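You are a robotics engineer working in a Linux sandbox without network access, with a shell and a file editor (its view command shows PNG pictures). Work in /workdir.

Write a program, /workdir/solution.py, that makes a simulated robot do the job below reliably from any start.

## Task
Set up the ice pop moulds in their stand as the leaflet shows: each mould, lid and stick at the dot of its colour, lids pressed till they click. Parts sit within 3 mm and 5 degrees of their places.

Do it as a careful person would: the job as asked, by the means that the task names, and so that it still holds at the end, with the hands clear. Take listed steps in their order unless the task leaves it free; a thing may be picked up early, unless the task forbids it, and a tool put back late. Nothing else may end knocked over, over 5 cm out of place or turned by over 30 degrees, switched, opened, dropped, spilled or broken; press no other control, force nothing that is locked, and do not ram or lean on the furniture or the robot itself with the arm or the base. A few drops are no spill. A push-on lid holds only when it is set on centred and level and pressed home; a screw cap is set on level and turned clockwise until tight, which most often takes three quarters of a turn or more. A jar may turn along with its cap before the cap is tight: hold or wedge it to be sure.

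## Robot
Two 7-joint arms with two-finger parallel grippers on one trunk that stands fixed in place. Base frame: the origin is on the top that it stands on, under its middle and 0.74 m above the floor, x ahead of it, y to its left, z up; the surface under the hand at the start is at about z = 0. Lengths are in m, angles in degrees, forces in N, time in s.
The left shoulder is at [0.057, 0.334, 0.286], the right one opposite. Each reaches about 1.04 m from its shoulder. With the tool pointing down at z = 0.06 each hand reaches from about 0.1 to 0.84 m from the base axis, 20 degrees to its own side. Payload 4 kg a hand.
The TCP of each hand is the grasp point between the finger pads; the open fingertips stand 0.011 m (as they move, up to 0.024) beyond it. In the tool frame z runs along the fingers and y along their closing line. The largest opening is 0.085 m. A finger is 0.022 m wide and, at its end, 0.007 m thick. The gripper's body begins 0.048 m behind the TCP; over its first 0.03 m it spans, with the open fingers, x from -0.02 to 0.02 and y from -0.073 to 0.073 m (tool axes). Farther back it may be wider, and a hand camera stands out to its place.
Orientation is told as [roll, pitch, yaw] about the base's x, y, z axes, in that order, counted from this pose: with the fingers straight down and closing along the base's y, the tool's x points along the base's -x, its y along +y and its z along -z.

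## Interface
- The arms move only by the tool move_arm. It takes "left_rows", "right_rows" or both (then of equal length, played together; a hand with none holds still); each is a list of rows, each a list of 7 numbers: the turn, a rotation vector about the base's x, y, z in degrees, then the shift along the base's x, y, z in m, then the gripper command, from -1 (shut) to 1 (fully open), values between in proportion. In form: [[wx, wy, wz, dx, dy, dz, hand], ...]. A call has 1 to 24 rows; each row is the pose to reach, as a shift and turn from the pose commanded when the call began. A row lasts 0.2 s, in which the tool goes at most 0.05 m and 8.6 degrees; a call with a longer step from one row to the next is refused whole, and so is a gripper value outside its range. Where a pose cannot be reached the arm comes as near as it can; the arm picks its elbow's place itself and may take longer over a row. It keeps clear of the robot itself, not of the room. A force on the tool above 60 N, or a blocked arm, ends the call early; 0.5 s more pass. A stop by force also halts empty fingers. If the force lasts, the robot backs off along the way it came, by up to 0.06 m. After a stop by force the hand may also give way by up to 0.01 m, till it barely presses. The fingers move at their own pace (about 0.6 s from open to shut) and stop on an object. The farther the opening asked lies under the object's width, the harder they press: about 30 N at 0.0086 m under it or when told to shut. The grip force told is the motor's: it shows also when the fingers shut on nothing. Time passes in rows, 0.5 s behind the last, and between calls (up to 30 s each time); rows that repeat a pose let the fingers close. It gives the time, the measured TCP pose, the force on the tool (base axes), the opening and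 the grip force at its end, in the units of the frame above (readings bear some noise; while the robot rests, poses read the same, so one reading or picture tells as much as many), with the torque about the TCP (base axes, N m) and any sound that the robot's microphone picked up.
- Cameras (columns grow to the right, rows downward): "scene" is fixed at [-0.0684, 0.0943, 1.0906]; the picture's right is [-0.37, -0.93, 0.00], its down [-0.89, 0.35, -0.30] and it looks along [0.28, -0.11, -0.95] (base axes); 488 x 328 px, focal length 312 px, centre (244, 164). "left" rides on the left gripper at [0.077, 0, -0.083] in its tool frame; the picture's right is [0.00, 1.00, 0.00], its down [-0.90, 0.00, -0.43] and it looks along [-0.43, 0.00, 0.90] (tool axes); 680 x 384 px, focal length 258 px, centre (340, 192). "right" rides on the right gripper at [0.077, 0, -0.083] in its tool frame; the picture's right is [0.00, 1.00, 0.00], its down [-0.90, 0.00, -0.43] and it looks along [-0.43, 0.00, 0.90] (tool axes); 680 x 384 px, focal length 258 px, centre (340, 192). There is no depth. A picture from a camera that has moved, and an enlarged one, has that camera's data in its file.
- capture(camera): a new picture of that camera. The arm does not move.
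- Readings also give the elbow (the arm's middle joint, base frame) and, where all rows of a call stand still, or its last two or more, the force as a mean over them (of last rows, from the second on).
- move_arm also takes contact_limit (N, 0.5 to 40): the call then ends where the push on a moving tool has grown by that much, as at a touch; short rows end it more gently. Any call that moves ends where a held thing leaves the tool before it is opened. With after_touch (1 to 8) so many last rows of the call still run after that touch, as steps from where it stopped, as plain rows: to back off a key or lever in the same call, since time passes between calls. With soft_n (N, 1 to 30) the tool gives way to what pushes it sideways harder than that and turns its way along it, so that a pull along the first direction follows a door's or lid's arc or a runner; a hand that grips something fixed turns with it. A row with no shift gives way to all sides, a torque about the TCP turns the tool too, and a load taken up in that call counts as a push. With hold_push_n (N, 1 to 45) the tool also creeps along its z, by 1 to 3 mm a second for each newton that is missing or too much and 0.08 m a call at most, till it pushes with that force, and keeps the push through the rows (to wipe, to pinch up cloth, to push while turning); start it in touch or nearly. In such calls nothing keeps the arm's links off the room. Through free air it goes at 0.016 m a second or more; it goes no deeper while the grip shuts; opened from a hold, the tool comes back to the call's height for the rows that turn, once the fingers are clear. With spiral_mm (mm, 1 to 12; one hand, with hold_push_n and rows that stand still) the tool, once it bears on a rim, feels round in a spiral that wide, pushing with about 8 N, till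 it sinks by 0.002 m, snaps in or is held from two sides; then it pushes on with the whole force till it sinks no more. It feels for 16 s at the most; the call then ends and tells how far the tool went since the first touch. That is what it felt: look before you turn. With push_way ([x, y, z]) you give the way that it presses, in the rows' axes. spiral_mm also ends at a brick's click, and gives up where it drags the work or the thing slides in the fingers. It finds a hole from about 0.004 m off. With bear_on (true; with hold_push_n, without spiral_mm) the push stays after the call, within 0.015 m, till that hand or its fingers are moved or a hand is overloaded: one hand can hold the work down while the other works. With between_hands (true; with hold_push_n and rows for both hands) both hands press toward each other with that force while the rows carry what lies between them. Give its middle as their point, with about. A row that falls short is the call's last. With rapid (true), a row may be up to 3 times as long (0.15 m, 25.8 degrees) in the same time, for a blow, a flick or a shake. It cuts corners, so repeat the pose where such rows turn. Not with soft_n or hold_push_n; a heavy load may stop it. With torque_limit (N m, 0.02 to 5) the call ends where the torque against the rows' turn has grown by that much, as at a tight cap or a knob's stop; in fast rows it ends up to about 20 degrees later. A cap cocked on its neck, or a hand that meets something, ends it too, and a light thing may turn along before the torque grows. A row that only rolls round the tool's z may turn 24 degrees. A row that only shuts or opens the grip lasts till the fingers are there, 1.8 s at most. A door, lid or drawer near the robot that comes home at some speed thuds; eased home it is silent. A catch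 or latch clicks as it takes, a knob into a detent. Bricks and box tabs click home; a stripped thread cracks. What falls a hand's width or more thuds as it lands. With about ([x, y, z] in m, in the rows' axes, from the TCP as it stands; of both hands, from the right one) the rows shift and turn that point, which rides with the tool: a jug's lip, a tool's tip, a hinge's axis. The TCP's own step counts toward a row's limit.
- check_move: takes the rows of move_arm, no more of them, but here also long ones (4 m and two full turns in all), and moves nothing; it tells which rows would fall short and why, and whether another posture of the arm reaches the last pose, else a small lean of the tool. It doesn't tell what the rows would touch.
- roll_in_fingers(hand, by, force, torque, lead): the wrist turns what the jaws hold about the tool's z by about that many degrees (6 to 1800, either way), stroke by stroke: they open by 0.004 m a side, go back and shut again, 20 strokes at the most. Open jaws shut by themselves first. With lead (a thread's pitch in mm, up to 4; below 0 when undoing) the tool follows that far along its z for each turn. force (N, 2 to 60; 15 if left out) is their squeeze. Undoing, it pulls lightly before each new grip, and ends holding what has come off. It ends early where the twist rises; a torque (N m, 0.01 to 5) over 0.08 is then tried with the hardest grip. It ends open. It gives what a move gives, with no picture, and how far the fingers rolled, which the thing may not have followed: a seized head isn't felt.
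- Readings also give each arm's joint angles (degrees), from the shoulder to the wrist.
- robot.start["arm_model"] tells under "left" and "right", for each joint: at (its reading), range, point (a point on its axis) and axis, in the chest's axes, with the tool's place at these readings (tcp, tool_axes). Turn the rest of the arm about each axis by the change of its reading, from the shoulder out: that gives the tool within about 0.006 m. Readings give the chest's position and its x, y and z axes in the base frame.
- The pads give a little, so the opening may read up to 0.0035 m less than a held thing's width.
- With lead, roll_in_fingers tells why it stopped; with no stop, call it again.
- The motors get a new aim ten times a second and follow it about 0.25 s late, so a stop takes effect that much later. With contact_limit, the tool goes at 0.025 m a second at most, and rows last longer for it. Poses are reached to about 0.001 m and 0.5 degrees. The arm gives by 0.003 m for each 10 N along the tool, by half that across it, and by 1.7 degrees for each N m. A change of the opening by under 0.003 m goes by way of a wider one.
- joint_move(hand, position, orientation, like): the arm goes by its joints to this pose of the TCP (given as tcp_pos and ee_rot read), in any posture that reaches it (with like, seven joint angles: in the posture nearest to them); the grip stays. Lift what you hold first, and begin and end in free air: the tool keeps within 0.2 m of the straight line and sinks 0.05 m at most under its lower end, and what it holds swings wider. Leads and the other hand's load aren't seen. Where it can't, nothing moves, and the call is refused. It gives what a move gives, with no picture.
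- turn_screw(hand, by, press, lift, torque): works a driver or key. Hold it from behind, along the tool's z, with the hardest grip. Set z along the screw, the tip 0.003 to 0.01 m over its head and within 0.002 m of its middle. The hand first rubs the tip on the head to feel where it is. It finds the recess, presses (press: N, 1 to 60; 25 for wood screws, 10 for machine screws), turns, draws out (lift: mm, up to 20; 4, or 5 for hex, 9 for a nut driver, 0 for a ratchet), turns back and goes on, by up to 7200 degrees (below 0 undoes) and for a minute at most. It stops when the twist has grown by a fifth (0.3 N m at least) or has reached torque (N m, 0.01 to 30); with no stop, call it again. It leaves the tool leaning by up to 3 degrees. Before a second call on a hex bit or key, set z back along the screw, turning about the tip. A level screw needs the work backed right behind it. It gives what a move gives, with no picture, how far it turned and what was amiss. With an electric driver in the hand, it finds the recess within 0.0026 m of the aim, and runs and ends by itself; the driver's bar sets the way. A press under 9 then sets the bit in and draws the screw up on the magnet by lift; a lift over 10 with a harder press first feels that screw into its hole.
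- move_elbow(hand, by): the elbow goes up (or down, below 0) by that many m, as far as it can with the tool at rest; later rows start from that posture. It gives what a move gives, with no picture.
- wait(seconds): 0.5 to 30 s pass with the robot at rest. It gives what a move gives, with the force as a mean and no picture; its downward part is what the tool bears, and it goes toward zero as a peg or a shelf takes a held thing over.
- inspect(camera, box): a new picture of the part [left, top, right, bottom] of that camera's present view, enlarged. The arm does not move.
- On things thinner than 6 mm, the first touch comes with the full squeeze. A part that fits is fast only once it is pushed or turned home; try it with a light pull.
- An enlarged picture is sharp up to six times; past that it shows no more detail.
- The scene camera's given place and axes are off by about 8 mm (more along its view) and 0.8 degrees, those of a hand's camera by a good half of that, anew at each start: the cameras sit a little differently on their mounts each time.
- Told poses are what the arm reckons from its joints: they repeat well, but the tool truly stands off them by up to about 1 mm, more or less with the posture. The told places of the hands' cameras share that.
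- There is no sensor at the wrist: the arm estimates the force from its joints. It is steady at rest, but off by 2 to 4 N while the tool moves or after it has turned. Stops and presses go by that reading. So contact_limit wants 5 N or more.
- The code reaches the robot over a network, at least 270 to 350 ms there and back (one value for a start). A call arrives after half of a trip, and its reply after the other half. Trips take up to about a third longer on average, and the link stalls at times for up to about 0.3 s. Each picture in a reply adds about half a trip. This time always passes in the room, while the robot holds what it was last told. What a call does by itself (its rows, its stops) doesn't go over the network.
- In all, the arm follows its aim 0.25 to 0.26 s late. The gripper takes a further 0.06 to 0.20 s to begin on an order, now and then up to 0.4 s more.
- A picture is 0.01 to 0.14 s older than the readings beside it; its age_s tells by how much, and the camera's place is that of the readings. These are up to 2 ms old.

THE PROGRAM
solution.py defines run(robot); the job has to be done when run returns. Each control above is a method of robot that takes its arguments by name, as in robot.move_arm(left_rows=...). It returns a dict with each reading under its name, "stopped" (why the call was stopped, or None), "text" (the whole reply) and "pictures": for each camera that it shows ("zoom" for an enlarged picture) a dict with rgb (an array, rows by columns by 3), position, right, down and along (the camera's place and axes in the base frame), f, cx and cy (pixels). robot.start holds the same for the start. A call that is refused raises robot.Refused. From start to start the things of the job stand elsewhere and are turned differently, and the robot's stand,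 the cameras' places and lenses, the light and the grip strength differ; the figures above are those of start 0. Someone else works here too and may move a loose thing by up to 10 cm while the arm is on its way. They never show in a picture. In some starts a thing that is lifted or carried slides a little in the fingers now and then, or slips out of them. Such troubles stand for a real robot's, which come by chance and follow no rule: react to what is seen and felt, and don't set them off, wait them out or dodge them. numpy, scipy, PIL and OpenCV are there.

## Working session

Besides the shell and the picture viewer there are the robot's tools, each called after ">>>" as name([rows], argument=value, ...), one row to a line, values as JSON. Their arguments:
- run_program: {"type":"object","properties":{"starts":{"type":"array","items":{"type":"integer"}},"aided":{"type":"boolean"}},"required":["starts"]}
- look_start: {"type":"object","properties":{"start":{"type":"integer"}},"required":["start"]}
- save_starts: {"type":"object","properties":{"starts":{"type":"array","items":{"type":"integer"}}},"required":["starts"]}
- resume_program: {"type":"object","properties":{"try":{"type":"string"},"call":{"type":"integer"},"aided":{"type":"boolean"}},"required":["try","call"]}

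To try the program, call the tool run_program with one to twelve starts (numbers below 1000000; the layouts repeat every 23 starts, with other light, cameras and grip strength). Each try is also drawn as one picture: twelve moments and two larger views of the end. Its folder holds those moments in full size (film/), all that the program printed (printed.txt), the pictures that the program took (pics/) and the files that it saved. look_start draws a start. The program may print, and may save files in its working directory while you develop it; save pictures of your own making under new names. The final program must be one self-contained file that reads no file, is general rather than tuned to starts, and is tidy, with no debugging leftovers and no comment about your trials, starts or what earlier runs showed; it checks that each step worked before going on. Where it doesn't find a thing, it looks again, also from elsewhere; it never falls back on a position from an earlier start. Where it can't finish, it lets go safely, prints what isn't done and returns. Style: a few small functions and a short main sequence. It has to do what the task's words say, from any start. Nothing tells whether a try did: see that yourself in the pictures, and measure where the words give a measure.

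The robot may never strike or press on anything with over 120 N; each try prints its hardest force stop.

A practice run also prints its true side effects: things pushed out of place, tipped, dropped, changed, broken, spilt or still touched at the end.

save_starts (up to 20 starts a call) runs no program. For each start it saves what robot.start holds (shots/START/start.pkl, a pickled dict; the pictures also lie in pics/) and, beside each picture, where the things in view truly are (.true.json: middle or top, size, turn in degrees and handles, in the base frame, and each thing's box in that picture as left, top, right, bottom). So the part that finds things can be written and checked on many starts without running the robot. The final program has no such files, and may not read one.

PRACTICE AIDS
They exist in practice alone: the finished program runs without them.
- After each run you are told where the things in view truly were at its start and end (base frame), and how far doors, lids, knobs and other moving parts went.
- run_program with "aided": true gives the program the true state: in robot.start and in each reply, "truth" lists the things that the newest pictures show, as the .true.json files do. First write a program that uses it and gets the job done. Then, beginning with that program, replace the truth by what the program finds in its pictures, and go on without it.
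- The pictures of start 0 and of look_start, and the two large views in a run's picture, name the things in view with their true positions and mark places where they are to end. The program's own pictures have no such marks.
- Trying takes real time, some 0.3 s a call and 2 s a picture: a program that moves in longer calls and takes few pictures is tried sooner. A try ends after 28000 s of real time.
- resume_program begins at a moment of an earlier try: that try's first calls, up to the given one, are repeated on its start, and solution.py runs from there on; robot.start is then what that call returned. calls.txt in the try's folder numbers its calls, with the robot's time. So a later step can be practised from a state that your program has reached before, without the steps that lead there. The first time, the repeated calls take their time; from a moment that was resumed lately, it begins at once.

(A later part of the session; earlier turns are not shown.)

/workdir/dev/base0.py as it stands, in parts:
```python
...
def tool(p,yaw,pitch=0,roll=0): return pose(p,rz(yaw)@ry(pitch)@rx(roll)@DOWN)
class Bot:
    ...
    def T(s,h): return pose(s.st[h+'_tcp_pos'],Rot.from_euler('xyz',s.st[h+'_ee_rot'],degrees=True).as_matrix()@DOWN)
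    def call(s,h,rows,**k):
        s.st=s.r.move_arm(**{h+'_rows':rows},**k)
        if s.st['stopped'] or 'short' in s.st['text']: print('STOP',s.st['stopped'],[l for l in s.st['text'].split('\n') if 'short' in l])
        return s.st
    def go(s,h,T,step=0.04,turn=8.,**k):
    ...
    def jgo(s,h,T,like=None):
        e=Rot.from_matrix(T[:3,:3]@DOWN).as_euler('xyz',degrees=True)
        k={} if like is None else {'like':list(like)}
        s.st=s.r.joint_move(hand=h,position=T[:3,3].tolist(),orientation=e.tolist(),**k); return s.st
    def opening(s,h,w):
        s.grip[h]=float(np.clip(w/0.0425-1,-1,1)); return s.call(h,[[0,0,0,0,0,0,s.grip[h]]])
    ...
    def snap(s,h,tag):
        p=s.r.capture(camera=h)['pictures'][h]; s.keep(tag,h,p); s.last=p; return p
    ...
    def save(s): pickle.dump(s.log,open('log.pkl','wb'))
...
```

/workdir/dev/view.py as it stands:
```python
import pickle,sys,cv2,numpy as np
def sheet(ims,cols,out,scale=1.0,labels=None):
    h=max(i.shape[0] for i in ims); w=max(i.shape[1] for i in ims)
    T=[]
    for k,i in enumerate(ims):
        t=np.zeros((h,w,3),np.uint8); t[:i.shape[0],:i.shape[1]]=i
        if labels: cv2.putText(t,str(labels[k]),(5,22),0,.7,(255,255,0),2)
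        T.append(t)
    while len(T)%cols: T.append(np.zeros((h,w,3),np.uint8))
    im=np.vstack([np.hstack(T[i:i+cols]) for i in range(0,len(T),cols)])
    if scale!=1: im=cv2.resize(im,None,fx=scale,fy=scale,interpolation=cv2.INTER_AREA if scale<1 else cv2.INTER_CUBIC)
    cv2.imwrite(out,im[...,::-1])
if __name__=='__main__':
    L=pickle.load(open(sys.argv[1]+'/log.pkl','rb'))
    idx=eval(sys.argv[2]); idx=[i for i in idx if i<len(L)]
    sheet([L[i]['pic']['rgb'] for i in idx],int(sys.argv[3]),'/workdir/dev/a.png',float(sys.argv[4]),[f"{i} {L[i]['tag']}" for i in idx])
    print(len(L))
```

```bash
mkdir -p /workdir/src; cd /workdir/src; cat > a_geometry.py <<'E'
import itertools

import cv2
import numpy as np
from scipy.ndimage import gaussian_filter1d, maximum_filter1d
from scipy.spatial import ConvexHull
from scipy.spatial.transform import Rotation

MM = 0.001
DEG = np.pi / 180
UP = np.array([0.0, 0.0, 1.0])
DOWN = np.diag([-1.0, 1.0, -1.0, 1.0])


# ---------------------------------------------------------------- poses

def shift(x=0.0, y=0.0, z=0.0):
    pose = np.eye(4)
    pose[:3, 3] = x, y, z
    return pose


def turn(axis, degrees):
    pose = np.eye(4)
    pose[:3, :3] = Rotation.from_euler(axis, degrees, degrees=True).as_matrix()
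    return pose


def nudge(step):
    """The pose of a shift (m) followed by a rotation vector (rad)."""
    pose = shift(*step[:3])
    pose[:3, :3] = cv2.Rodrigues(np.array(step[3:], float))[0]
    return pose


def step_of(pose):
    return np.r_[pose[:3, 3], Rotation.from_matrix(pose[:3, :3]).as_rotvec()]


def inv(pose):
    return np.linalg.inv(pose)


def apply(pose, points):
    return points @ pose[:3, :3].T + pose[:3, 3]


def unit(vectors):
    return vectors / (np.linalg.norm(vectors, axis=-1, keepdims=True) + 1e-12)


def yaw_of(pose):
    return np.arctan2(pose[1, 0], pose[0, 0]) / DEG


def tilt_of(pose):
    return np.arccos(np.clip(pose[2, 2], -1, 1)) / DEG


def gap(a, b):
    """Distance (m) and angle (degrees) between two poses."""
    step = step_of(inv(a) @ b)
    return np.linalg.norm(step[:3]), np.linalg.norm(step[3:]) / DEG


# ---------------------------------------------------------------- shapes

def ring(z, size_x, size_y, radius=0.0, x=0.0, y=0.0):
    """Corners of a level rounded rectangle that is given in mm."""
    count = 1 if radius == 0 else 3 if 2 * radius < min(size_x, size_y) else 6
    points = []
    for quarter, (sx, sy) in enumerate([(1, 1), (-1, 1), (-1, -1), (1, -1)]):
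        share = np.linspace(0, 1, count) if count == 3 else (np.arange(count) + 0.5) / count
        for angle in (quarter + share) * np.pi / 2:
            points.append([x + sx * (size_x / 2 - radius) + radius * np.cos(angle),
                           y + sy * (size_y / 2 - radius) + radius * np.sin(angle), z])
    return np.array(points) * MM


class Solid:
    """A convex body between two rings; `rims` tells which of them show as edges."""

    def __init__(self, low, high, rims=(True, True)):
        self.low, self.high, self.rims = low, high, rims
        self.points = np.vstack([low, high])
        self.planes = np.unique(ConvexHull(self.points).equations.round(7), axis=0)
        normals = unit(np.cross(np.roll(low, -1, axis=0) - low, high - low))
        self.sides = normals * np.sign(((low - self.points.mean(0)) * normals).sum(1))[:, None]

    def outline(self, eye):
        """The side edges that form the outline as seen from `eye`."""
        facing = ((eye - self.low) * self.sides).sum(1) > 0
        edges = facing != np.roll(facing, 1)
        return self.low[edges], self.high[edges]

    def hides(self, eye, points, margin):
        near = self.planes[:, :3] @ eye + self.planes[:, 3] - margin
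        far = points @ self.planes[:, :3].T + self.planes[:, 3] - margin
        crossing = near / np.where(near == far, 1e-12, near - far)
        enter = np.where(near > 0, np.where(far < 0, crossing, 2.0), 0.0).max(1)
        leave = np.where((near <= 0) & (far > 0), crossing, 1.0).min(1)
        return enter < leave


def block(z0, z1, size_x, size_y, radius=0.0, x=0.0, y=0.0, rims=(True, True)):
    return Solid(ring(z0, size_x, size_y, radius, x, y), ring(z1, size_x, size_y, radius, x, y), rims)


def along(starts, ends, spacing):
    """Evenly spread points on line segments, with the segments' directions."""
    counts = np.maximum(1, np.round(np.linalg.norm(ends - starts, axis=1) / spacing)).astype(int)
    which = np.repeat(np.arange(len(counts)), counts)
    share = np.concatenate([(np.arange(n) + 0.5) / n for n in counts] + [[]])
    return starts[which] + share[:, None] * (ends - starts)[which], unit(ends - starts)[which]


class Shape:
    """A thing as convex solids, with `marks`: the rings of holes and prints on its top faces."""

    def __init__(self, solids, marks=(), spacing=1.2 * MM):
        self.solids, self.marks, self.spacing = solids, list(marks), spacing
        self.points = np.vstack([s.points for s in solids])
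        self.middle = (self.points.min(0) + self.points.max(0)) / 2
        rings = [r for s in solids for r, shows in zip((s.low, s.high), s.rims) if shows] + self.marks
        self.rims = along(np.vstack(rings), np.vstack([np.roll(r, -1, axis=0) for r in rings]), spacing)

    def hides(self, eye, points, margin):
        return np.any([s.hides(eye, points, margin) for s in self.solids], axis=0)

    def edges(self, eye):
        """Points on the edges that are visible from `eye`, and the edges' directions."""
        sides = [along(*s.outline(eye), 1.5 * self.spacing) for s in self.solids]
        points, directions = (np.vstack(column) for column in zip(self.rims, *sides))
        free = ~self.hides(eye, points + unit(eye - points) * 0.4 * MM, -0.02 * MM)
        return points[free], directions[free]
E
cat > c_fit.py <<'E'


# ---------------------------------------------------------------- pictures

class View:
    """A picture with its camera; `screens` are the (shape, pose) pairs that block its sight."""

    def __init__(self, picture, correction=np.eye(4)):
        self.rgb = np.asarray(picture["rgb"])
        self.f = picture["f"]
        self.centre = np.array([picture["cx"], picture["cy"]]) - 0.5
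        axes = np.array([picture["right"], picture["down"], picture["along"]], float).T
        self.told = shift(*picture["position"])
        self.told[:3, :3] = Rotation.from_matrix(axes).as_matrix()
        self.camera = self.told @ correction
        self.smooth = cv2.GaussianBlur(self.rgb.astype(np.float32), (0, 0), 0.8)
        self.screens = []

    def project(self, points):
        local = apply(inv(self.camera), points)
        return self.f * local[..., :2] / np.maximum(local[..., 2:], 1e-3) + self.centre

    def holds(self, pixels, border=0):
        size = np.array(self.rgb.shape[1::-1])
        return ((pixels >= border) & (pixels <= size - 1 - border)).all(-1)

    def sample(self, image, pixels):
        pixels = pixels.astype(np.float32)
        return cv2.remap(image, pixels[..., 0], pixels[..., 1], cv2.INTER_LINEAR,
                         borderMode=cv2.BORDER_REPLICATE)


class Edges:
    """A shape's visible edge points in one view, and the picture's edges found across them."""

    def __init__(self, view, shape, pose, reach, screens=()):
        self.view = view
        eye = view.camera[:3, 3]
        points, directions = shape.edges(apply(inv(pose), eye))
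        keep = view.holds(view.project(apply(pose, points)), 3)
        for screen, place in [*view.screens, *screens]:
            keep[keep] = ~screen.hides(apply(inv(place), eye), apply(inv(place) @ pose, points[keep]), 0.7 * MM)
        self.points, directions = points[keep], directions[keep]
        self.pixels = view.project(apply(pose, self.points))
        tangents = unit(view.project(apply(pose, self.points + 0.2 * MM * directions)) - self.pixels)
        self.normals = tangents[:, ::-1] * [1, -1]
        self.scale = view.f / np.linalg.norm(apply(pose, shape.middle) - eye)
        self.span = int(np.clip(reach * self.scale, 3, 90)) + 2
        self.strength, self.places = self.peaks(tangents)

    def peaks(self, tangents):
        offsets = np.arange(-self.span, self.span + 1.0)
        if not len(self.points):
            return np.zeros((2, 0, len(offsets)))
        lines = self.pixels[:, None] + offsets[:, None] * self.normals[:, None]
        stride = np.clip(0.4 * MM * self.scale, 0.7, 2.0)
        colours = np.mean([self.view.sample(self.view.smooth, lines + k * stride * tangents[:, None])
                           for k in (-1, 0, 1)], axis=0)
        slope = np.linalg.norm(np.gradient(colours, axis=1), axis=2)
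        before, after = np.roll(slope, 1, axis=1), np.roll(slope, -1, axis=1)
        peak = (slope >= maximum_filter1d(slope, 3, axis=1)) & self.view.holds(lines, 1)
        peak[:, [0, -1]] = False
        fine = 0.5 * (after - before) / np.maximum(2 * slope - before - after, 1e-6)
        strength = slope ** 2 / (slope ** 2 + 3.0 ** 2) * (0.7 + 0.3 * np.minimum(slope / 20, 1))
        return np.where(peak, strength, 0.0), offsets + np.where(peak, fine, 0.0)

    def offsets(self, pose):
        """How far (pixels) each point lies off its starting place when the shape is at `pose`."""
        return ((self.view.project(apply(pose, self.points)) - self.pixels) * self.normals).sum(1)

    def slopes(self, pose):
        base = self.offsets(pose)
        return np.stack([(self.offsets(pose @ nudge(1e-5 * e)) - base) / 1e-5 for e in np.eye(6)], 1)

    def match(self, pose, blur):
        """For each point the distance (pixels) to the likeliest edge, and the trust in it."""
        misses = self.places - self.offsets(pose)[:, None]
        trust = self.strength * np.exp(-0.5 * (misses / max(blur * self.scale, 0.8)) ** 2)
        best = np.arange(len(misses)), trust.argmax(1)
        return misses[best], trust[best]

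    def votes(self, pose, steps, blur):
        """The support that the picture gives to each of many small steps from `pose`."""
        width = max(blur * self.scale, 0.8)
        field = np.minimum(gaussian_filter1d(self.strength, width, axis=1, mode="constant") * width * 2.5, 1)
        field[:, [0, -1]] = 0
        columns = np.clip(np.rint(steps @ self.slopes(pose).T) + self.span, 0, 2 * self.span).astype(int)
        return field[np.arange(len(field)), columns].sum(1)


def fit(shape, pose, views, spread, search=None, screens=()):
    """Lays the shape's edges on those of the views; returns its pose and the share that matched.

    `spread` is how far the pose may stray and `search` how far to look first, both as three
    shifts (mm) and three turns (degrees) in the shape's own frame.
    """
    units = np.array([MM] * 3 + [DEG] * 3)
    size = np.linalg.norm(shape.points, axis=1).max()
    if search is not None:
        search = np.array(search) * units
        travel = search * [1, 1, 1, size, size, size]
        count = 17 if np.count_nonzero(search) <= 3 else 9
        for zoom in (1.0, 3.0 / count):
            steps = np.array(list(itertools.product(
                *[np.linspace(-s, s, count) * zoom if s else [0.0] for s in search])))
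            blur = zoom * travel.max() / count
            votes = sum(Edges(v, shape, pose, 1.5 * zoom * travel.max(), screens).votes(pose, steps, blur)
                        for v in views)
            pose = pose @ nudge(steps[np.argmax(votes)])
    start, stiffness = pose, 1 / np.maximum(np.array(spread) * units, 1e-7) ** 2
    for blurs in ([0.8, 0.8, 0.6, 0.5], [0.4, 0.3, 0.3, 0.2]):
        edges = [Edges(v, shape, pose, 2.5 * MM, screens) for v in views]
        for blur in blurs:
            normal, pull = np.diag(stiffness), -stiffness * step_of(inv(start) @ pose)
            for e in edges:
                misses, trust = e.match(pose, blur * MM)
                slopes = e.slopes(pose)
                weighted = slopes.T * trust / (1.0 + (0.5 * MM * e.scale) ** 2)
                normal, pull = normal + weighted @ slopes, pull + weighted @ misses
            pose = pose @ nudge(np.linalg.solve(normal, pull))
    trust = np.concatenate([e.match(pose, 0.35 * MM)[1] for e in edges])
    return pose, (trust > 0.3).sum() / max(len(trust), 30)
E
cat > b_parts.py <<'E'


def make_plate(L=324,W=58,H=9,sx=25,sy=44,pitch=44,hx=148,hd=9):
    slots = [ring(H, sx, sy, x=pitch*(i-2.5)) for i in range(6)]
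    return Shape([block(0, H, L, W, rims=(False,True))], slots + [ring(H, hd, hd, hd/2, x=s*hx) for s in (-1, 1)], 3*MM)

def make_stand(L=332,W=92,H=4,pitch=44,dy=-36,dd=15,hx=148,pd=16,ph=72,gd=8,gh=83):
    s=[block(0,H,L,W,rims=(False,True))]
    for k in (-1,1):
        s+=[block(H,ph,pd,pd,pd/2,x=k*hx,rims=(False,True)),block(ph,gh,gd,gd,gd/2,x=k*hx,rims=(False,False))]
    return Shape(s,[ring(H,dd,dd,dd/2,x=pitch*(i-2.5),y=dy) for i in range(6)],3*MM)
E
cd ../dev; cat > tools.py <<'E'
import sys,pickle,glob
sys.path.insert(0,'/workdir/dev')
from view import sheet
from scipy.optimize import least_squares
for f in sorted(glob.glob('/workdir/src/[a-y]_*.py')): exec(compile(open(f).read(),f,'exec'))
np.set_printoptions(precision=4,suppress=True,linewidth=170)
def load(r): return pickle.load(open(glob.glob(f'/workdir/runs/{r}*/log.pkl')[0],'rb'))
def draw(v,items,screens=(),im=None):
    im=np.ascontiguousarray(v.rgb.copy()) if im is None else im
    for shape,pose in items:
        e=Edges(v,shape,pose,2*MM,screens)
        if not len(e.points): continue
        m,t=e.match(pose,.35*MM)
        for p,tt in zip(e.pixels,t): cv2.circle(im,tuple(int(x) for x in np.rint(p*16)),12,(0,255,0) if tt>.3 else (255,0,255),-1,cv2.LINE_AA,4)
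    return im
def flat(x,y,yaw,z=0): return shift(x,y,z)@turn('z',yaw)
def show(T): return f"{(T[:3,3]*1000).round(2)} rot {Rotation.from_matrix(T[:3,:3]).as_euler('xyz',degrees=True).round(2)}"
E
cat > f1.py <<'E'
from tools import *
import time
L=load('005')
P=make_plate(); S=make_stand()
ims=[]
for i in [0,1,3,4,18,19,21,22,23]:
    v=View(L[i]['pic']); t=time.time()
    a,qa=fit(P,flat(.396,-.109,-86),[v],[3,3,3,1,1,1],[10,10,0,0,0,2])
    b,qb=fit(S,flat(.278,-.103,-93),[v],[3,3,3,1,1,1],[10,10,0,0,0,2])
    print(i,show(a),qa,show(b),qb,time.time()-t)
    ims.append(draw(v,[(P,a),(S,b)]))
sheet(ims,3,'a.png')
E
python3 f1.py
```

```text
0 [ 398.48 -110.21    5.85] rot [  0.64  -1.2  -86.25] 0.7680412371134021 [ 279.53 -108.49    1.44] rot [  0.03   0.08 -92.59] 0.505307855626327 0.26413941383361816
1 [ 398.36 -110.61    2.5 ] rot [  0.82  -0.47 -86.42] 0.6433823529411765 [280.92 -91.36   0.  ] rot [  0.    -0.   -92.57] 1.0 0.0939786434173584
3 [383.5  -98.02   0.  ] rot [  0.     0.   -88.35] 0.0 [ 284.83 -102.59   -1.02] rot [  0.12   0.1  -92.37] 0.5416666666666666 0.05445551872253418
4 [386.04 -97.93   0.01] rot [ -0.01  -0.   -88.12] 0.0 [ 278.15 -109.09   -0.31] rot [ -0.47   0.18 -92.76] 0.5 0.07583189010620117
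18 [ 395.28 -110.9     3.6 ] rot [  0.93  -0.04 -86.18] 0.671280276816609 [ 275.43 -105.85    1.72] rot [ -1.73   0.96 -92.13] 0.5869980879541109 0.19626808166503906
19 [ 394.74 -106.57    4.7 ] rot [  0.5   -0.84 -86.3 ] 0.6701388888888888 [ 282.02 -108.53   -0.1 ] rot [ -0.01  -0.03 -91.55] 0.03333333333333333 0.08681988716125488
21 [383.5  -98.02   0.  ] rot [  0.     0.   -88.35] 0.0 [273.92 -97.33   0.49] rot [ -0.91  -0.36 -92.31] 0.6213592233009708 0.07344675064086914
22 [383.5  -98.02   0.  ] rot [  0.     0.   -88.35] 0.0 [ 273.41 -106.33    1.06] rot [ -0.08  -0.32 -92.04] 0.44761904761904764 0.06580090522766113
23 [ 393.94 -106.7     3.73] rot [  0.75  -0.45 -86.38] 0.7457044673539519 [276.26 -98.93   1.68] rot [ -0.13   0.   -92.31] 0.5544933078393881 0.20471477508544922
```

View /workdir/dev/a.png

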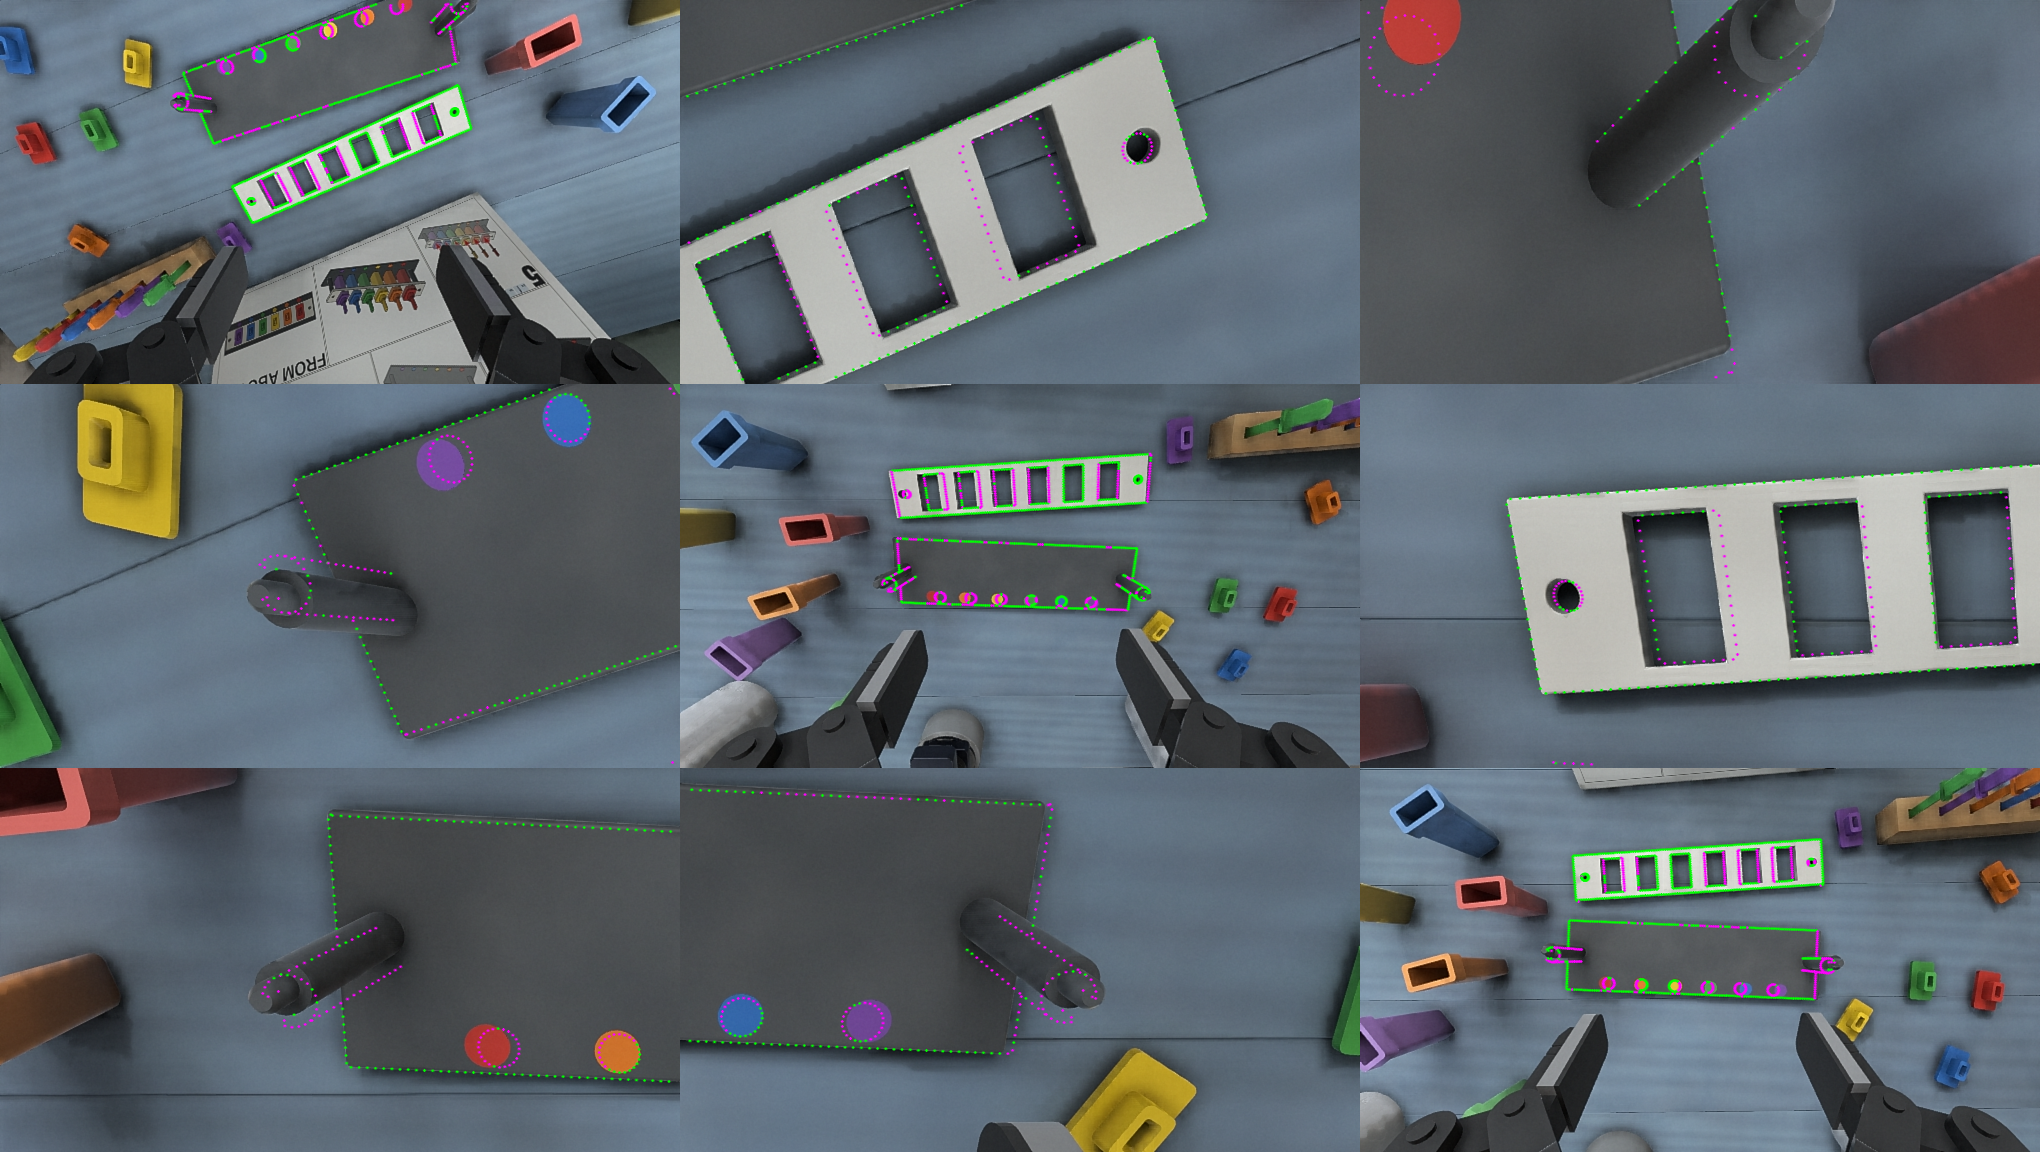

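```bash
cd /workdir/dev; cat > ba.py <<'E'
from tools import *
def ba(makers,dims,free,obs,poses,spreads,blurs=(2,1.5,1,.6,.4,.3,.3),verbose=True):
    """obs: list of (view, name, key); pose of name in view = poses[key[0]] @ ... product; returns dims, poses"""
    keys=list(poses); 
    def shapes(d): return {n:m(**{k[1]:v for k,v in d.items() if k[0]==n}) for n,m in makers.items()}
    def P(ks,ps):
        T=np.eye(4)
        for k in ks: T=T@(ps[k] if isinstance(k,(str,tuple)) else k)
        return T
    start={k:v.copy() for k,v in poses.items()}
    U=np.array([MM]*3+[DEG]*3)
    for blur in blurs:
        S=shapes(dims); Sp=[]
        for k in free:
            d=dict(dims); d[k]+=1e-3; Sp.append(shapes(d)[k[0]])
        n=len(free)+6*len(keys); H=np.eye(n)*1e-3; g=np.zeros(n); tot=[]
        for j,k in enumerate(keys):
            w=1/np.maximum(np.array(spreads[k])*U,1e-8)**2; sl=slice(len(free)+6*j,len(free)+6*j+6)
            H[sl,sl]+=np.diag(w); g[sl]-=w*step_of(inv(start[k])@poses[k])
        for v,name,ks,*scr in obs:
            T=P(ks,poses); e=Edges(v,S[name],T,(2+2*blur)*MM,scr[0] if scr else ())
            if len(e.points)<5: continue
            m,t=e.match(T,blur*MM); J=np.zeros((len(m),n)); eye=apply(inv(T),v.camera[:3,3])
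            for j,k in enumerate(free):
                if k[0]!=name: continue
                q,_=Sp[j].edges(eye)
                from scipy.spatial import cKDTree
                dd,ii=cKDTree(q).query(e.points)
                J[:,j]=np.where(dd<1e-5,((v.project(apply(T,q[ii]))-e.pixels)*e.normals).sum(1)/1e-3,0)
            for k in ks:
                if not isinstance(k,(str,tuple)): continue
                j=keys.index(k)
                for a in range(6):
                    ps=dict(poses); ps[k]=poses[k]@nudge(1e-5*np.eye(6)[a]); J[:,len(free)+6*j+a]=e.offsets(P(ks,ps))/1e-5
            w=t/(1+(.5*MM*e.scale)**2); H+=(J.T*w)@J; g+=(J.T*w)@m; tot.append(((t>.3).mean(),np.sqrt((t*m*m).sum()/t.sum())))
        x=np.linalg.solve(H,g)
        for j,k in enumerate(free): dims[k]+=x[j]
        for j,k in enumerate(keys): poses[k]=poses[k]@nudge(x[len(free)+6*j:][:6])
        if verbose: print(blur,np.mean(tot,0))
    sd=np.sqrt(np.diag(np.linalg.inv(H)))
    print({k[1]+'_'+k[0][:2]:(round(float(dims[k]),2),round(float(sd[j]),2)) for j,k in enumerate(free)})
    return shapes(dims),P
def defaults(makers):
    import inspect
    return {(n,k):float(p.default) for n,m in makers.items() for k,p in inspect.signature(m).parameters.items()}
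E
cat > f2.py <<'E'
from ba import *
makers=dict(plate=make_plate,stand=make_stand); dims=defaults(makers)
dims.update({('plate','pitch'):46,('stand','pitch'):46,('plate','hx'):150,('stand','hx'):150,('plate','hd'):10,('stand','ph'):74})
poses={'plate':flat(.396,-.109,-86.2),'stand':flat(.278,-.103,-92.6)}; spreads={'plate':[3,3,0,0,0,1],'stand':[3,3,0,0,0,1]}
obs=[]; st=[]
for r in ('005','006'):
    for i,l in enumerate(load(r)):
        if l['tag'] not in('cal','plateL','plateR','postL','postR'): continue
        v=View(l['pic']); h=l['cam']
        if l['tag']=='cal': key=(r,i); poses[key]=np.eye(4); spreads[key]=[.7,.7,.7,.1,.1,.1]; st.append((key,l,v))
        poses.setdefault(h,np.eye(4)); spreads[h]=[5,5,5,1,1,1]
        for n in makers: obs.append((v,n,[v.told,h,key,inv(v.told),n]))
free=[k for k in dims if k not in[('plate','L'),('plate','H')]]
S,P=ba(makers,dims,free,obs,poses,spreads,blurs=(4,3,2,1.5,1,.6,.4,.3,.3))
for k in poses: print(k,show(poses[k]))
pickle.dump(poses,open('cal0.pkl','wb'))
ims=[draw(obs[2*i][0],[(S[o[1]],P(o[2],poses)) for o in obs[2*i:2*i+2]]) for i in (0,1,3,4,21,22)]
sheet(ims,3,'a.png')
E
time python3 f2.py
```

```text
4 [0.9717 5.1307]
3 [0.9843 2.3721]
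2 [0.9806 1.3226]
1.5 [0.9728 0.9711]
1 [0.9491 0.773 ]
0.6 [0.9282 0.6156]
0.4 [0.9067 0.5391]
0.3 [0.8819 0.4942]
0.3 [0.8794 0.4895]
{'W_pl': (58.03, 0.03), 'sx_pl': (25.63, 0.02), 'sy_pl': (45.6, 0.03), 'pitch_pl': (46.0, 0.01), 'hx_pl': (150.05, 0.04), 'hd_pl': (10.2, 0.05), 'L_st': (330.39, 0.17), 'W_st': (90.74, 0.06), 'H_st': (7.76, 0.15), 'pitch_st': (46.05, 0.03), 'dy_st': (-35.79, 0.04), 'dd_st': (16.4, 0.04), 'hx_st': (154.92, 0.1), 'pd_st': (15.91, 0.08), 'ph_st': (65.28, 0.22), 'gd_st': (10.3, 0.18), 'gh_st': (83.0, 31.62)}
plate [ 397.36 -109.08    0.  ] rot [  0.    -0.   -86.61]
stand [ 279.8  -101.91    0.  ] rot [ -0.     0.   -92.96]
('005', 0) [-0.39  0.17  0.07] rot [ 0.05 -0.07 -0.04]
right [ 1.61  1.67 -4.02] rot [-0.27 -0.31 -0.53]
('005', 5) [-0.15 -0.16  0.07] rot [-0.03 -0.05 -0.02]
('005', 9) [-0.26 -0.2   0.13] rot [-0.06 -0.07 -0.02]
('005', 13) [ 0.42  0.3  -0.  ] rot [ 0.    0.   -0.02]
('005', 18) [ 0.03 -0.24 -0.33] rot [-0.08  0.03 -0.01]
('005', 23) [ 0.42 -0.3   0.08] rot [-0.03 -0.01  0.01]
('005', 28) [-0.07  0.9   0.01] rot [0.14 0.07 0.11]
('005', 33) [ 0.04 -0.44 -0.11] rot [0.01 0.1  0.  ]
('006', 0) [0.05 0.5  0.19] rot [ 0.06 -0.01 -0.01]
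left [ 2.68 -1.89  2.55] rot [-0.5   0.18 -0.35]
('006', 3) [0.33 0.05 0.02] rot [-0.01 -0.04 -0.02]
('006', 6) [-0.33 -0.08  0.12] rot [0.02 0.03 0.03]
('006', 9) [ 0.06 -0.19 -0.15] rot [-0.02  0.    0.  ]
('006', 12) [ 0.01 -0.12 -0.05] rot [-0.01  0.02  0.01]
('006', 15) [-0.08 -0.2  -0.08] rot [-0.03  0.   -0.02]
real	0m15.839s
user	0m29.693s
sys	0m0.399s
```

View /workdir/dev/a.png

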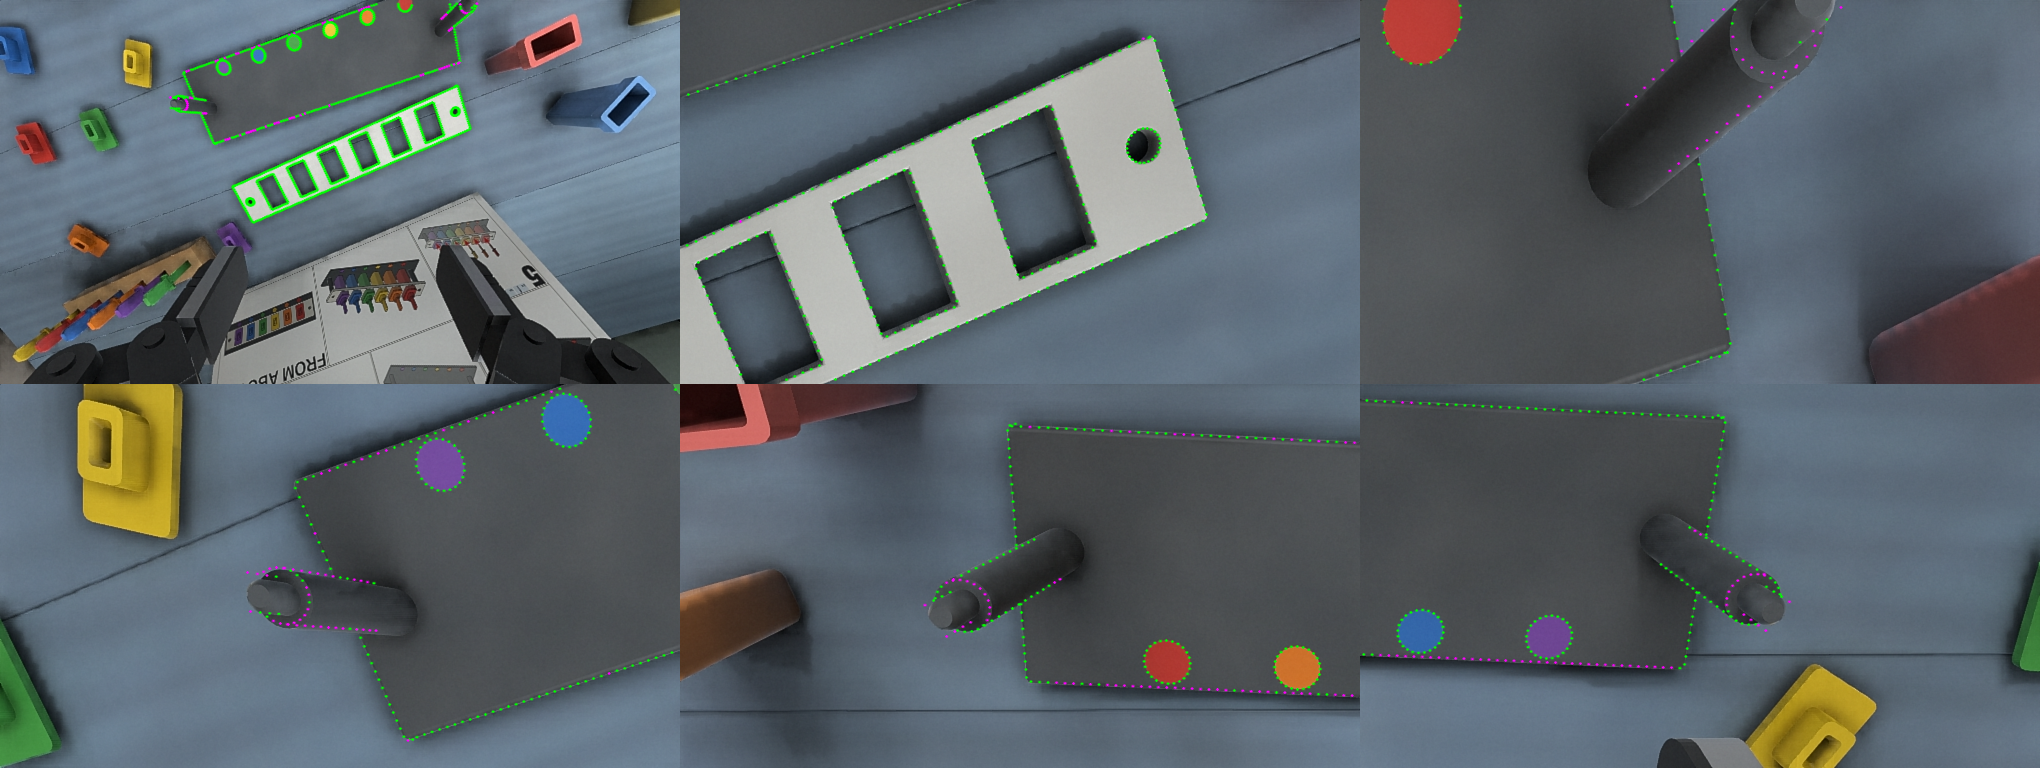

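```bash
cd /workdir; cat > dev/e3.py <<'E'
def run(robot):
    b=Bot(robot); t0=time.time(); rng=np.random.default_rng(0)
    try:
        h='right'
        b.go('left',tool((0.35,0.35,0.35),0))
        b.go(h,tool((0.35,-0.11,0.2),-90)); b.go(h,tool((0.33,-0.11,0.1),-90)) if False else None
        b.go(h,tool((0.396,-0.15,0.12),-87))
        cum=np.zeros(6)
        for i in range(16):
            s=[0.0003,0.001,0.003,0.02][i//4]; d=rng.normal(size=3)*s*[1,1,.5]; w=rng.normal(size=3)*s*200*[.3,.3,1]
            if i in (3,9): d*=0; w*=0
            b.call(h,[[*w,*d,1]]); cum+=np.r_[w,d]
            b.snap(h,'move'); b.log[-1]['cmd']=(w,d)
            if i%4==2:
                b.st=robot.wait(seconds=1); b.snap(h,'move'); b.log[-1]['cmd']=(w*0,d*0)
        for h in ('right','left'):
            if h=='right': b.go(h,tool((0.3,-0.2,0.3),-90))
            for w in (0.085,0.05,0.02,0.0):
                b.opening(h,w); T=b.T(h); b.zoom(h,'fingers',T[:3,3]+T[:3,2]*0.0,0.033)
        b.go('right',tool((0.3,-0.4,0.3),-90))
        b.jgo('left',tool((0.28,0.1,0.2),90,60),like=[-10,30,0,120,0,70,0]); b.show('left')
        b.snap('left','side'); b.zoom('left','postR',(0.272,-0.252,0.05),0.045)
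        b.go('left',tool((0.28,0.0,0.14),90,60)); b.zoom('left','postR',(0.272,-0.252,0.07),0.02)
    finally:
        b.save()
E
cat dev/base0.py dev/e3.py > solution.py
```

```text
(no output)
```

>>> run_program(starts=[0], aided=true)

```text
start 0: the program ran to its end; ended at 71 s after 66 calls; force stops 0; side effects: none; picture: runs/007_start0/film.png
truly, at the start (base frame, m): mould stand middle [0.278, -0.103, 0.043], turned -93.0 degrees; slotted plate middle [0.396, -0.109, 0.005], turned -86.0 degrees; red mould middle [0.348, 0.111, 0.042], turned -174.0 degrees; red stick middle [0.463, -0.512, 0.06], turned -86.0 degrees; orange mould middle [0.267, 0.164, 0.042], turned 15.0 degrees; orange stick middle [0.458, -0.438, 0.06], turned -86.0 degrees; yellow mould middle [0.348, 0.281, 0.042], turned -107.0 degrees; yellow stick middle [0.466, -0.546, 0.06], turned -86.0 degrees; green mould middle [0.101, 0.127, 0.042], turned 60.0 degrees; green stick middle [0.452, -0.365, 0.06], turned -86.0 degrees; blue mould middle [0.433, 0.174, 0.042], turned -145.0 degrees; blue stick middle [0.46, -0.475, 0.06], turned -86.0 degrees; purple mould middle [0.195, 0.234, 0.042], turned 128.0 degrees; purple stick middle [0.455, -0.402, 0.06], turned -86.0 degrees; red lid middle [0.235, -0.488, 0.011], turned 80.0 degrees; orange lid middle [0.378, -0.505, 0.011], turned -59.0 degrees
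truly, at the end (base frame, m): mould stand middle [0.278, -0.103, 0.043], turned -93.0 degrees; slotted plate middle [0.396, -0.109, 0.005], turned -86.0 degrees; red stick middle [0.463, -0.512, 0.06], turned -86.0 degrees; orange mould middle [0.267, 0.164, 0.042], turned 15.0 degrees; orange stick middle [0.458, -0.438, 0.06], turned -86.0 degrees; yellow mould middle [0.348, 0.281, 0.042], turned -107.0 degrees; yellow stick middle [0.466, -0.546, 0.06], turned -86.0 degrees; green mould middle [0.101, 0.127, 0.042], turned 60.0 degrees; green stick middle [0.452, -0.365, 0.06], turned -86.0 degrees; blue mould middle [0.433, 0.174, 0.042], turned -145.0 degrees; blue stick middle [0.46, -0.475, 0.06], turned -86.0 degrees; purple mould middle [0.195, 0.234, 0.042], turned 128.0 degrees; purple stick middle [0.455, -0.402, 0.06], turned -86.0 degrees; red lid middle [0.235, -0.488, 0.011], turned 80.0 degrees; orange lid middle [0.378, -0.505, 0.011], turned -59.0 degrees; yellow lid middle [0.198, -0.312, 0.011], turned 57.0 degrees
 t 66.7 [0.2804, 0.0999, 0.2007] [0.2, 60.0, 90.1] F [-0.7, 0.7, -2.7] w 0.0 22.1 q [-58.5, 61.0, -82.4, 145.0, 7.7, 7.9, 74.4] None
STOP None ['left hand out of reach, approached as far as the arm can: row 1 (row 1: joint 4 at its end (1 is at the shoulder); short by 0.02 m and 0.0 degrees)']
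```

```bash
cd /workdir; python3 dev/view.py runs/007_start0 "[0,20,21,22,23,25,28,29,30]" 3 1
cd dev; sed -i 's/def make_plate(.*/def make_plate(L=324,W=58,H=9,sx=25.6,sy=45.6,pitch=46,hx=150,hd=10.2):/' ../src/b_parts.py
cat > f3.py <<'E'
from tools import *
cal=pickle.load(open('cal0.pkl','rb')); P=make_plate(); L=[l for l in load('007') if l['tag']=='move']
M=np.eye(4); M[:3]=[[0,-.9027,-.4303,.0769],[1,0,0,0],[0,-.4303,.9027,-.0833]]
cmd=None; out=[]
for l in L:
    v=View(l['pic'],cal['right']); a,q=fit(P,cal['plate'],[v],[3,3,3,1,1,1],[2,2,0,0,0,.5])
    seen=cal['plate']@inv(a)@v.told@inv(M); told=v.told@inv(M); read=l['T']['right']
    if cmd is None: cmd=seen.copy()
    else:
        w,d=l['cmd']; cmd[:3,:3]=Rotation.from_rotvec(w,degrees=True).as_matrix()@cmd[:3,:3]; cmd[:3,3]+=d
    f=lambda T:np.r_[(T[:3,3]-seen[:3,3])*1000,Rotation.from_matrix(T[:3,:3]@seen[:3,:3].T).as_rotvec(degrees=True)].round(2)
    out.append(np.r_[f(cmd),f(told),f(read)])
    print((l['cmd'][1]*1000).round(1),'| cmd',f(cmd),'told',f(told),'read',f(read))
print(np.std(out,0).reshape(3,6))
E
python3 f3.py
```

```text
31
[ 0.  -0.   0.1] | cmd [ 0.  0.  0. -0.  0. -0.] told [ 1.11 -5.37  6.02  2.03  0.54  0.52] read [ 0.37 -5.34  6.22  2.07  0.56  0.49]
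[ 0.4  0.3 -0.1] | cmd [ 0.57  0.26  0.09 -0.01  0.05  0.01] told [ 1.29 -5.39  6.21  2.04  0.6   0.53] read [ 0.45 -5.36  6.32  2.08  0.72  0.5 ]
[-0.7 -0.1 -0.2] | cmd [-0.9   2.28 -2.73 -1.05 -0.13 -0.06] told [ 0.42 -3.31  3.58  1.01  0.43  0.48] read [-0.32 -3.28  3.69  1.05  0.54  0.45]
[-0. -0. -0.] | cmd [-0.35  0.24 -0.08 -0.03 -0.08 -0.01] told [ 1.06 -5.35  6.23  2.03  0.49  0.53] read [ 0.22 -5.32  6.34  2.07  0.6   0.49]
[ 0.  0. -0.] | cmd [-0.83  1.47 -1.95 -0.59 -0.17 -0.11] told [ 0.58 -4.12  4.35  1.47  0.39  0.43] read [-0.26 -4.09  4.46  1.51  0.5   0.4 ]
[ 0.9  0.1 -0.4] | cmd [-0.45  0.22 -1.78 -0.45 -0.35 -0.08] told [ 0.32 -4.44  4.87  1.69  0.25  0.39] read [-0.18 -4.34  5.21  1.71  0.35  0.38]
[-1.  -0.2 -0.1] | cmd [ 0.47  0.49 -1.45 -0.34 -0.08  0.01] told [ 0.92 -4.58  5.31  1.75  0.47  0.43] read [ 0.26 -4.75  5.22  1.78  0.61  0.41]
[-0.7 -0.1  0.4] | cmd [-0.28  0.69 -1.   -0.44 -0.27 -0.13] told [ 0.96 -4.32  5.17  1.55  0.4   0.49] read [ 0.26 -4.23  5.28  1.59  0.51  0.46]
[-0. -0.  0.] | cmd [-0.21  0.92 -1.81 -0.57 -0.15 -0.2 ] told [ 1.05 -4.09  4.46  1.41  0.51  0.42] read [ 0.23 -4.    4.47  1.45  0.63  0.39]
[1.3 0.8 0.1] | cmd [-0.28  3.95 -3.66 -2.02  0.08 -0.08] told [ 0.9  -1.1   2.48 -0.03  0.65  0.65] read [ 0.41 -1.15  2.38  0.01  0.78  0.63]
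[5.4 3.9 0.5] | cmd [-0.74  5.52 -6.   -1.21 -0.29  0.2 ] told [-0.2   0.45 -0.18  0.54  0.51  0.51] read [-0.86  0.68  0.11  0.54  0.59  0.5 ]
[-0.  0.  0.] | cmd [-0.8   5.8  -6.19 -1.35 -0.25  0.23] told [-0.24  0.74 -0.29  0.41  0.53  0.53] read [-0.92  0.76 -0.08  0.4   0.63  0.53]
[-1.3 -3.5  2.6] | cmd [ 0.68 -0.22 -1.21  0.12 -0.14  0.08] told [ 1.33 -5.06  5.48  1.97  0.58  0.51] read [ 0.27 -5.25  5.89  1.95  0.68  0.42]
[-0. -0.  0.] | cmd [ 0.98 -0.3  -0.99  0.15 -0.02  0.06] told [ 1.53 -5.04  5.71  2.    0.72  0.5 ] read [ 0.68 -5.03  6.01  1.98  0.81  0.5 ]
[4.8 4.  1. ] | cmd [ 0.84  0.08 -0.64  0.13 -0.46  0.35] told [ 1.45 -4.58  6.04  1.89  0.46  0.86] read [ 0.58 -4.91  5.9   1.84  0.53  0.86]
[ 20.1 -12.4  18.2] | cmd [ 1.94 -0.06 -0.11 -0.17  0.23 -0.29] told [ 2.47 -5.11  6.28  1.64  1.24  0.29] read [ 2.01 -4.8   6.52  1.74  1.3   0.32]
[ 1.  40.   1.9] | cmd [ 1.75  4.18 -3.92 -1.9   0.62  0.11] told [ 2.72 -0.58  2.89 -0.14  1.41  0.57] read [ 2.33 -0.7   3.13 -0.22  1.58  0.41]
[-25.6  12.6   5.8] | cmd [-1.79  0.72  0.33 -0.47 -1.29  0.18] told [-0.7  -4.69  7.3   1.3  -0.23  0.68] read [-2.15 -4.37  7.46  1.29 -0.31  0.7 ]
[-0.  0.  0.] | cmd [-1.61  0.56  0.66 -0.39 -1.22  0.2 ] told [-0.55 -4.86  7.54  1.37 -0.14  0.7 ] read [-1.67 -4.63  7.59  1.34 -0.05  0.71]
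[-5.7 31.5 -4.3] | cmd [-2.83 -0.11  0.78 -0.37 -1.75  0.4 ] told [-1.39 -4.75  7.55  1.54 -0.53  0.72] read [-1.95 -5.09  7.34  1.48 -0.49  0.64]
[[1.1354 1.8928 1.9723 0.6266 0.5342 0.1735]
 [0.9888 1.9196 2.1651 0.6605 0.4204 0.1278]
 [1.0974 1.9349 2.1298 0.6721 0.4492 0.1314]]
```

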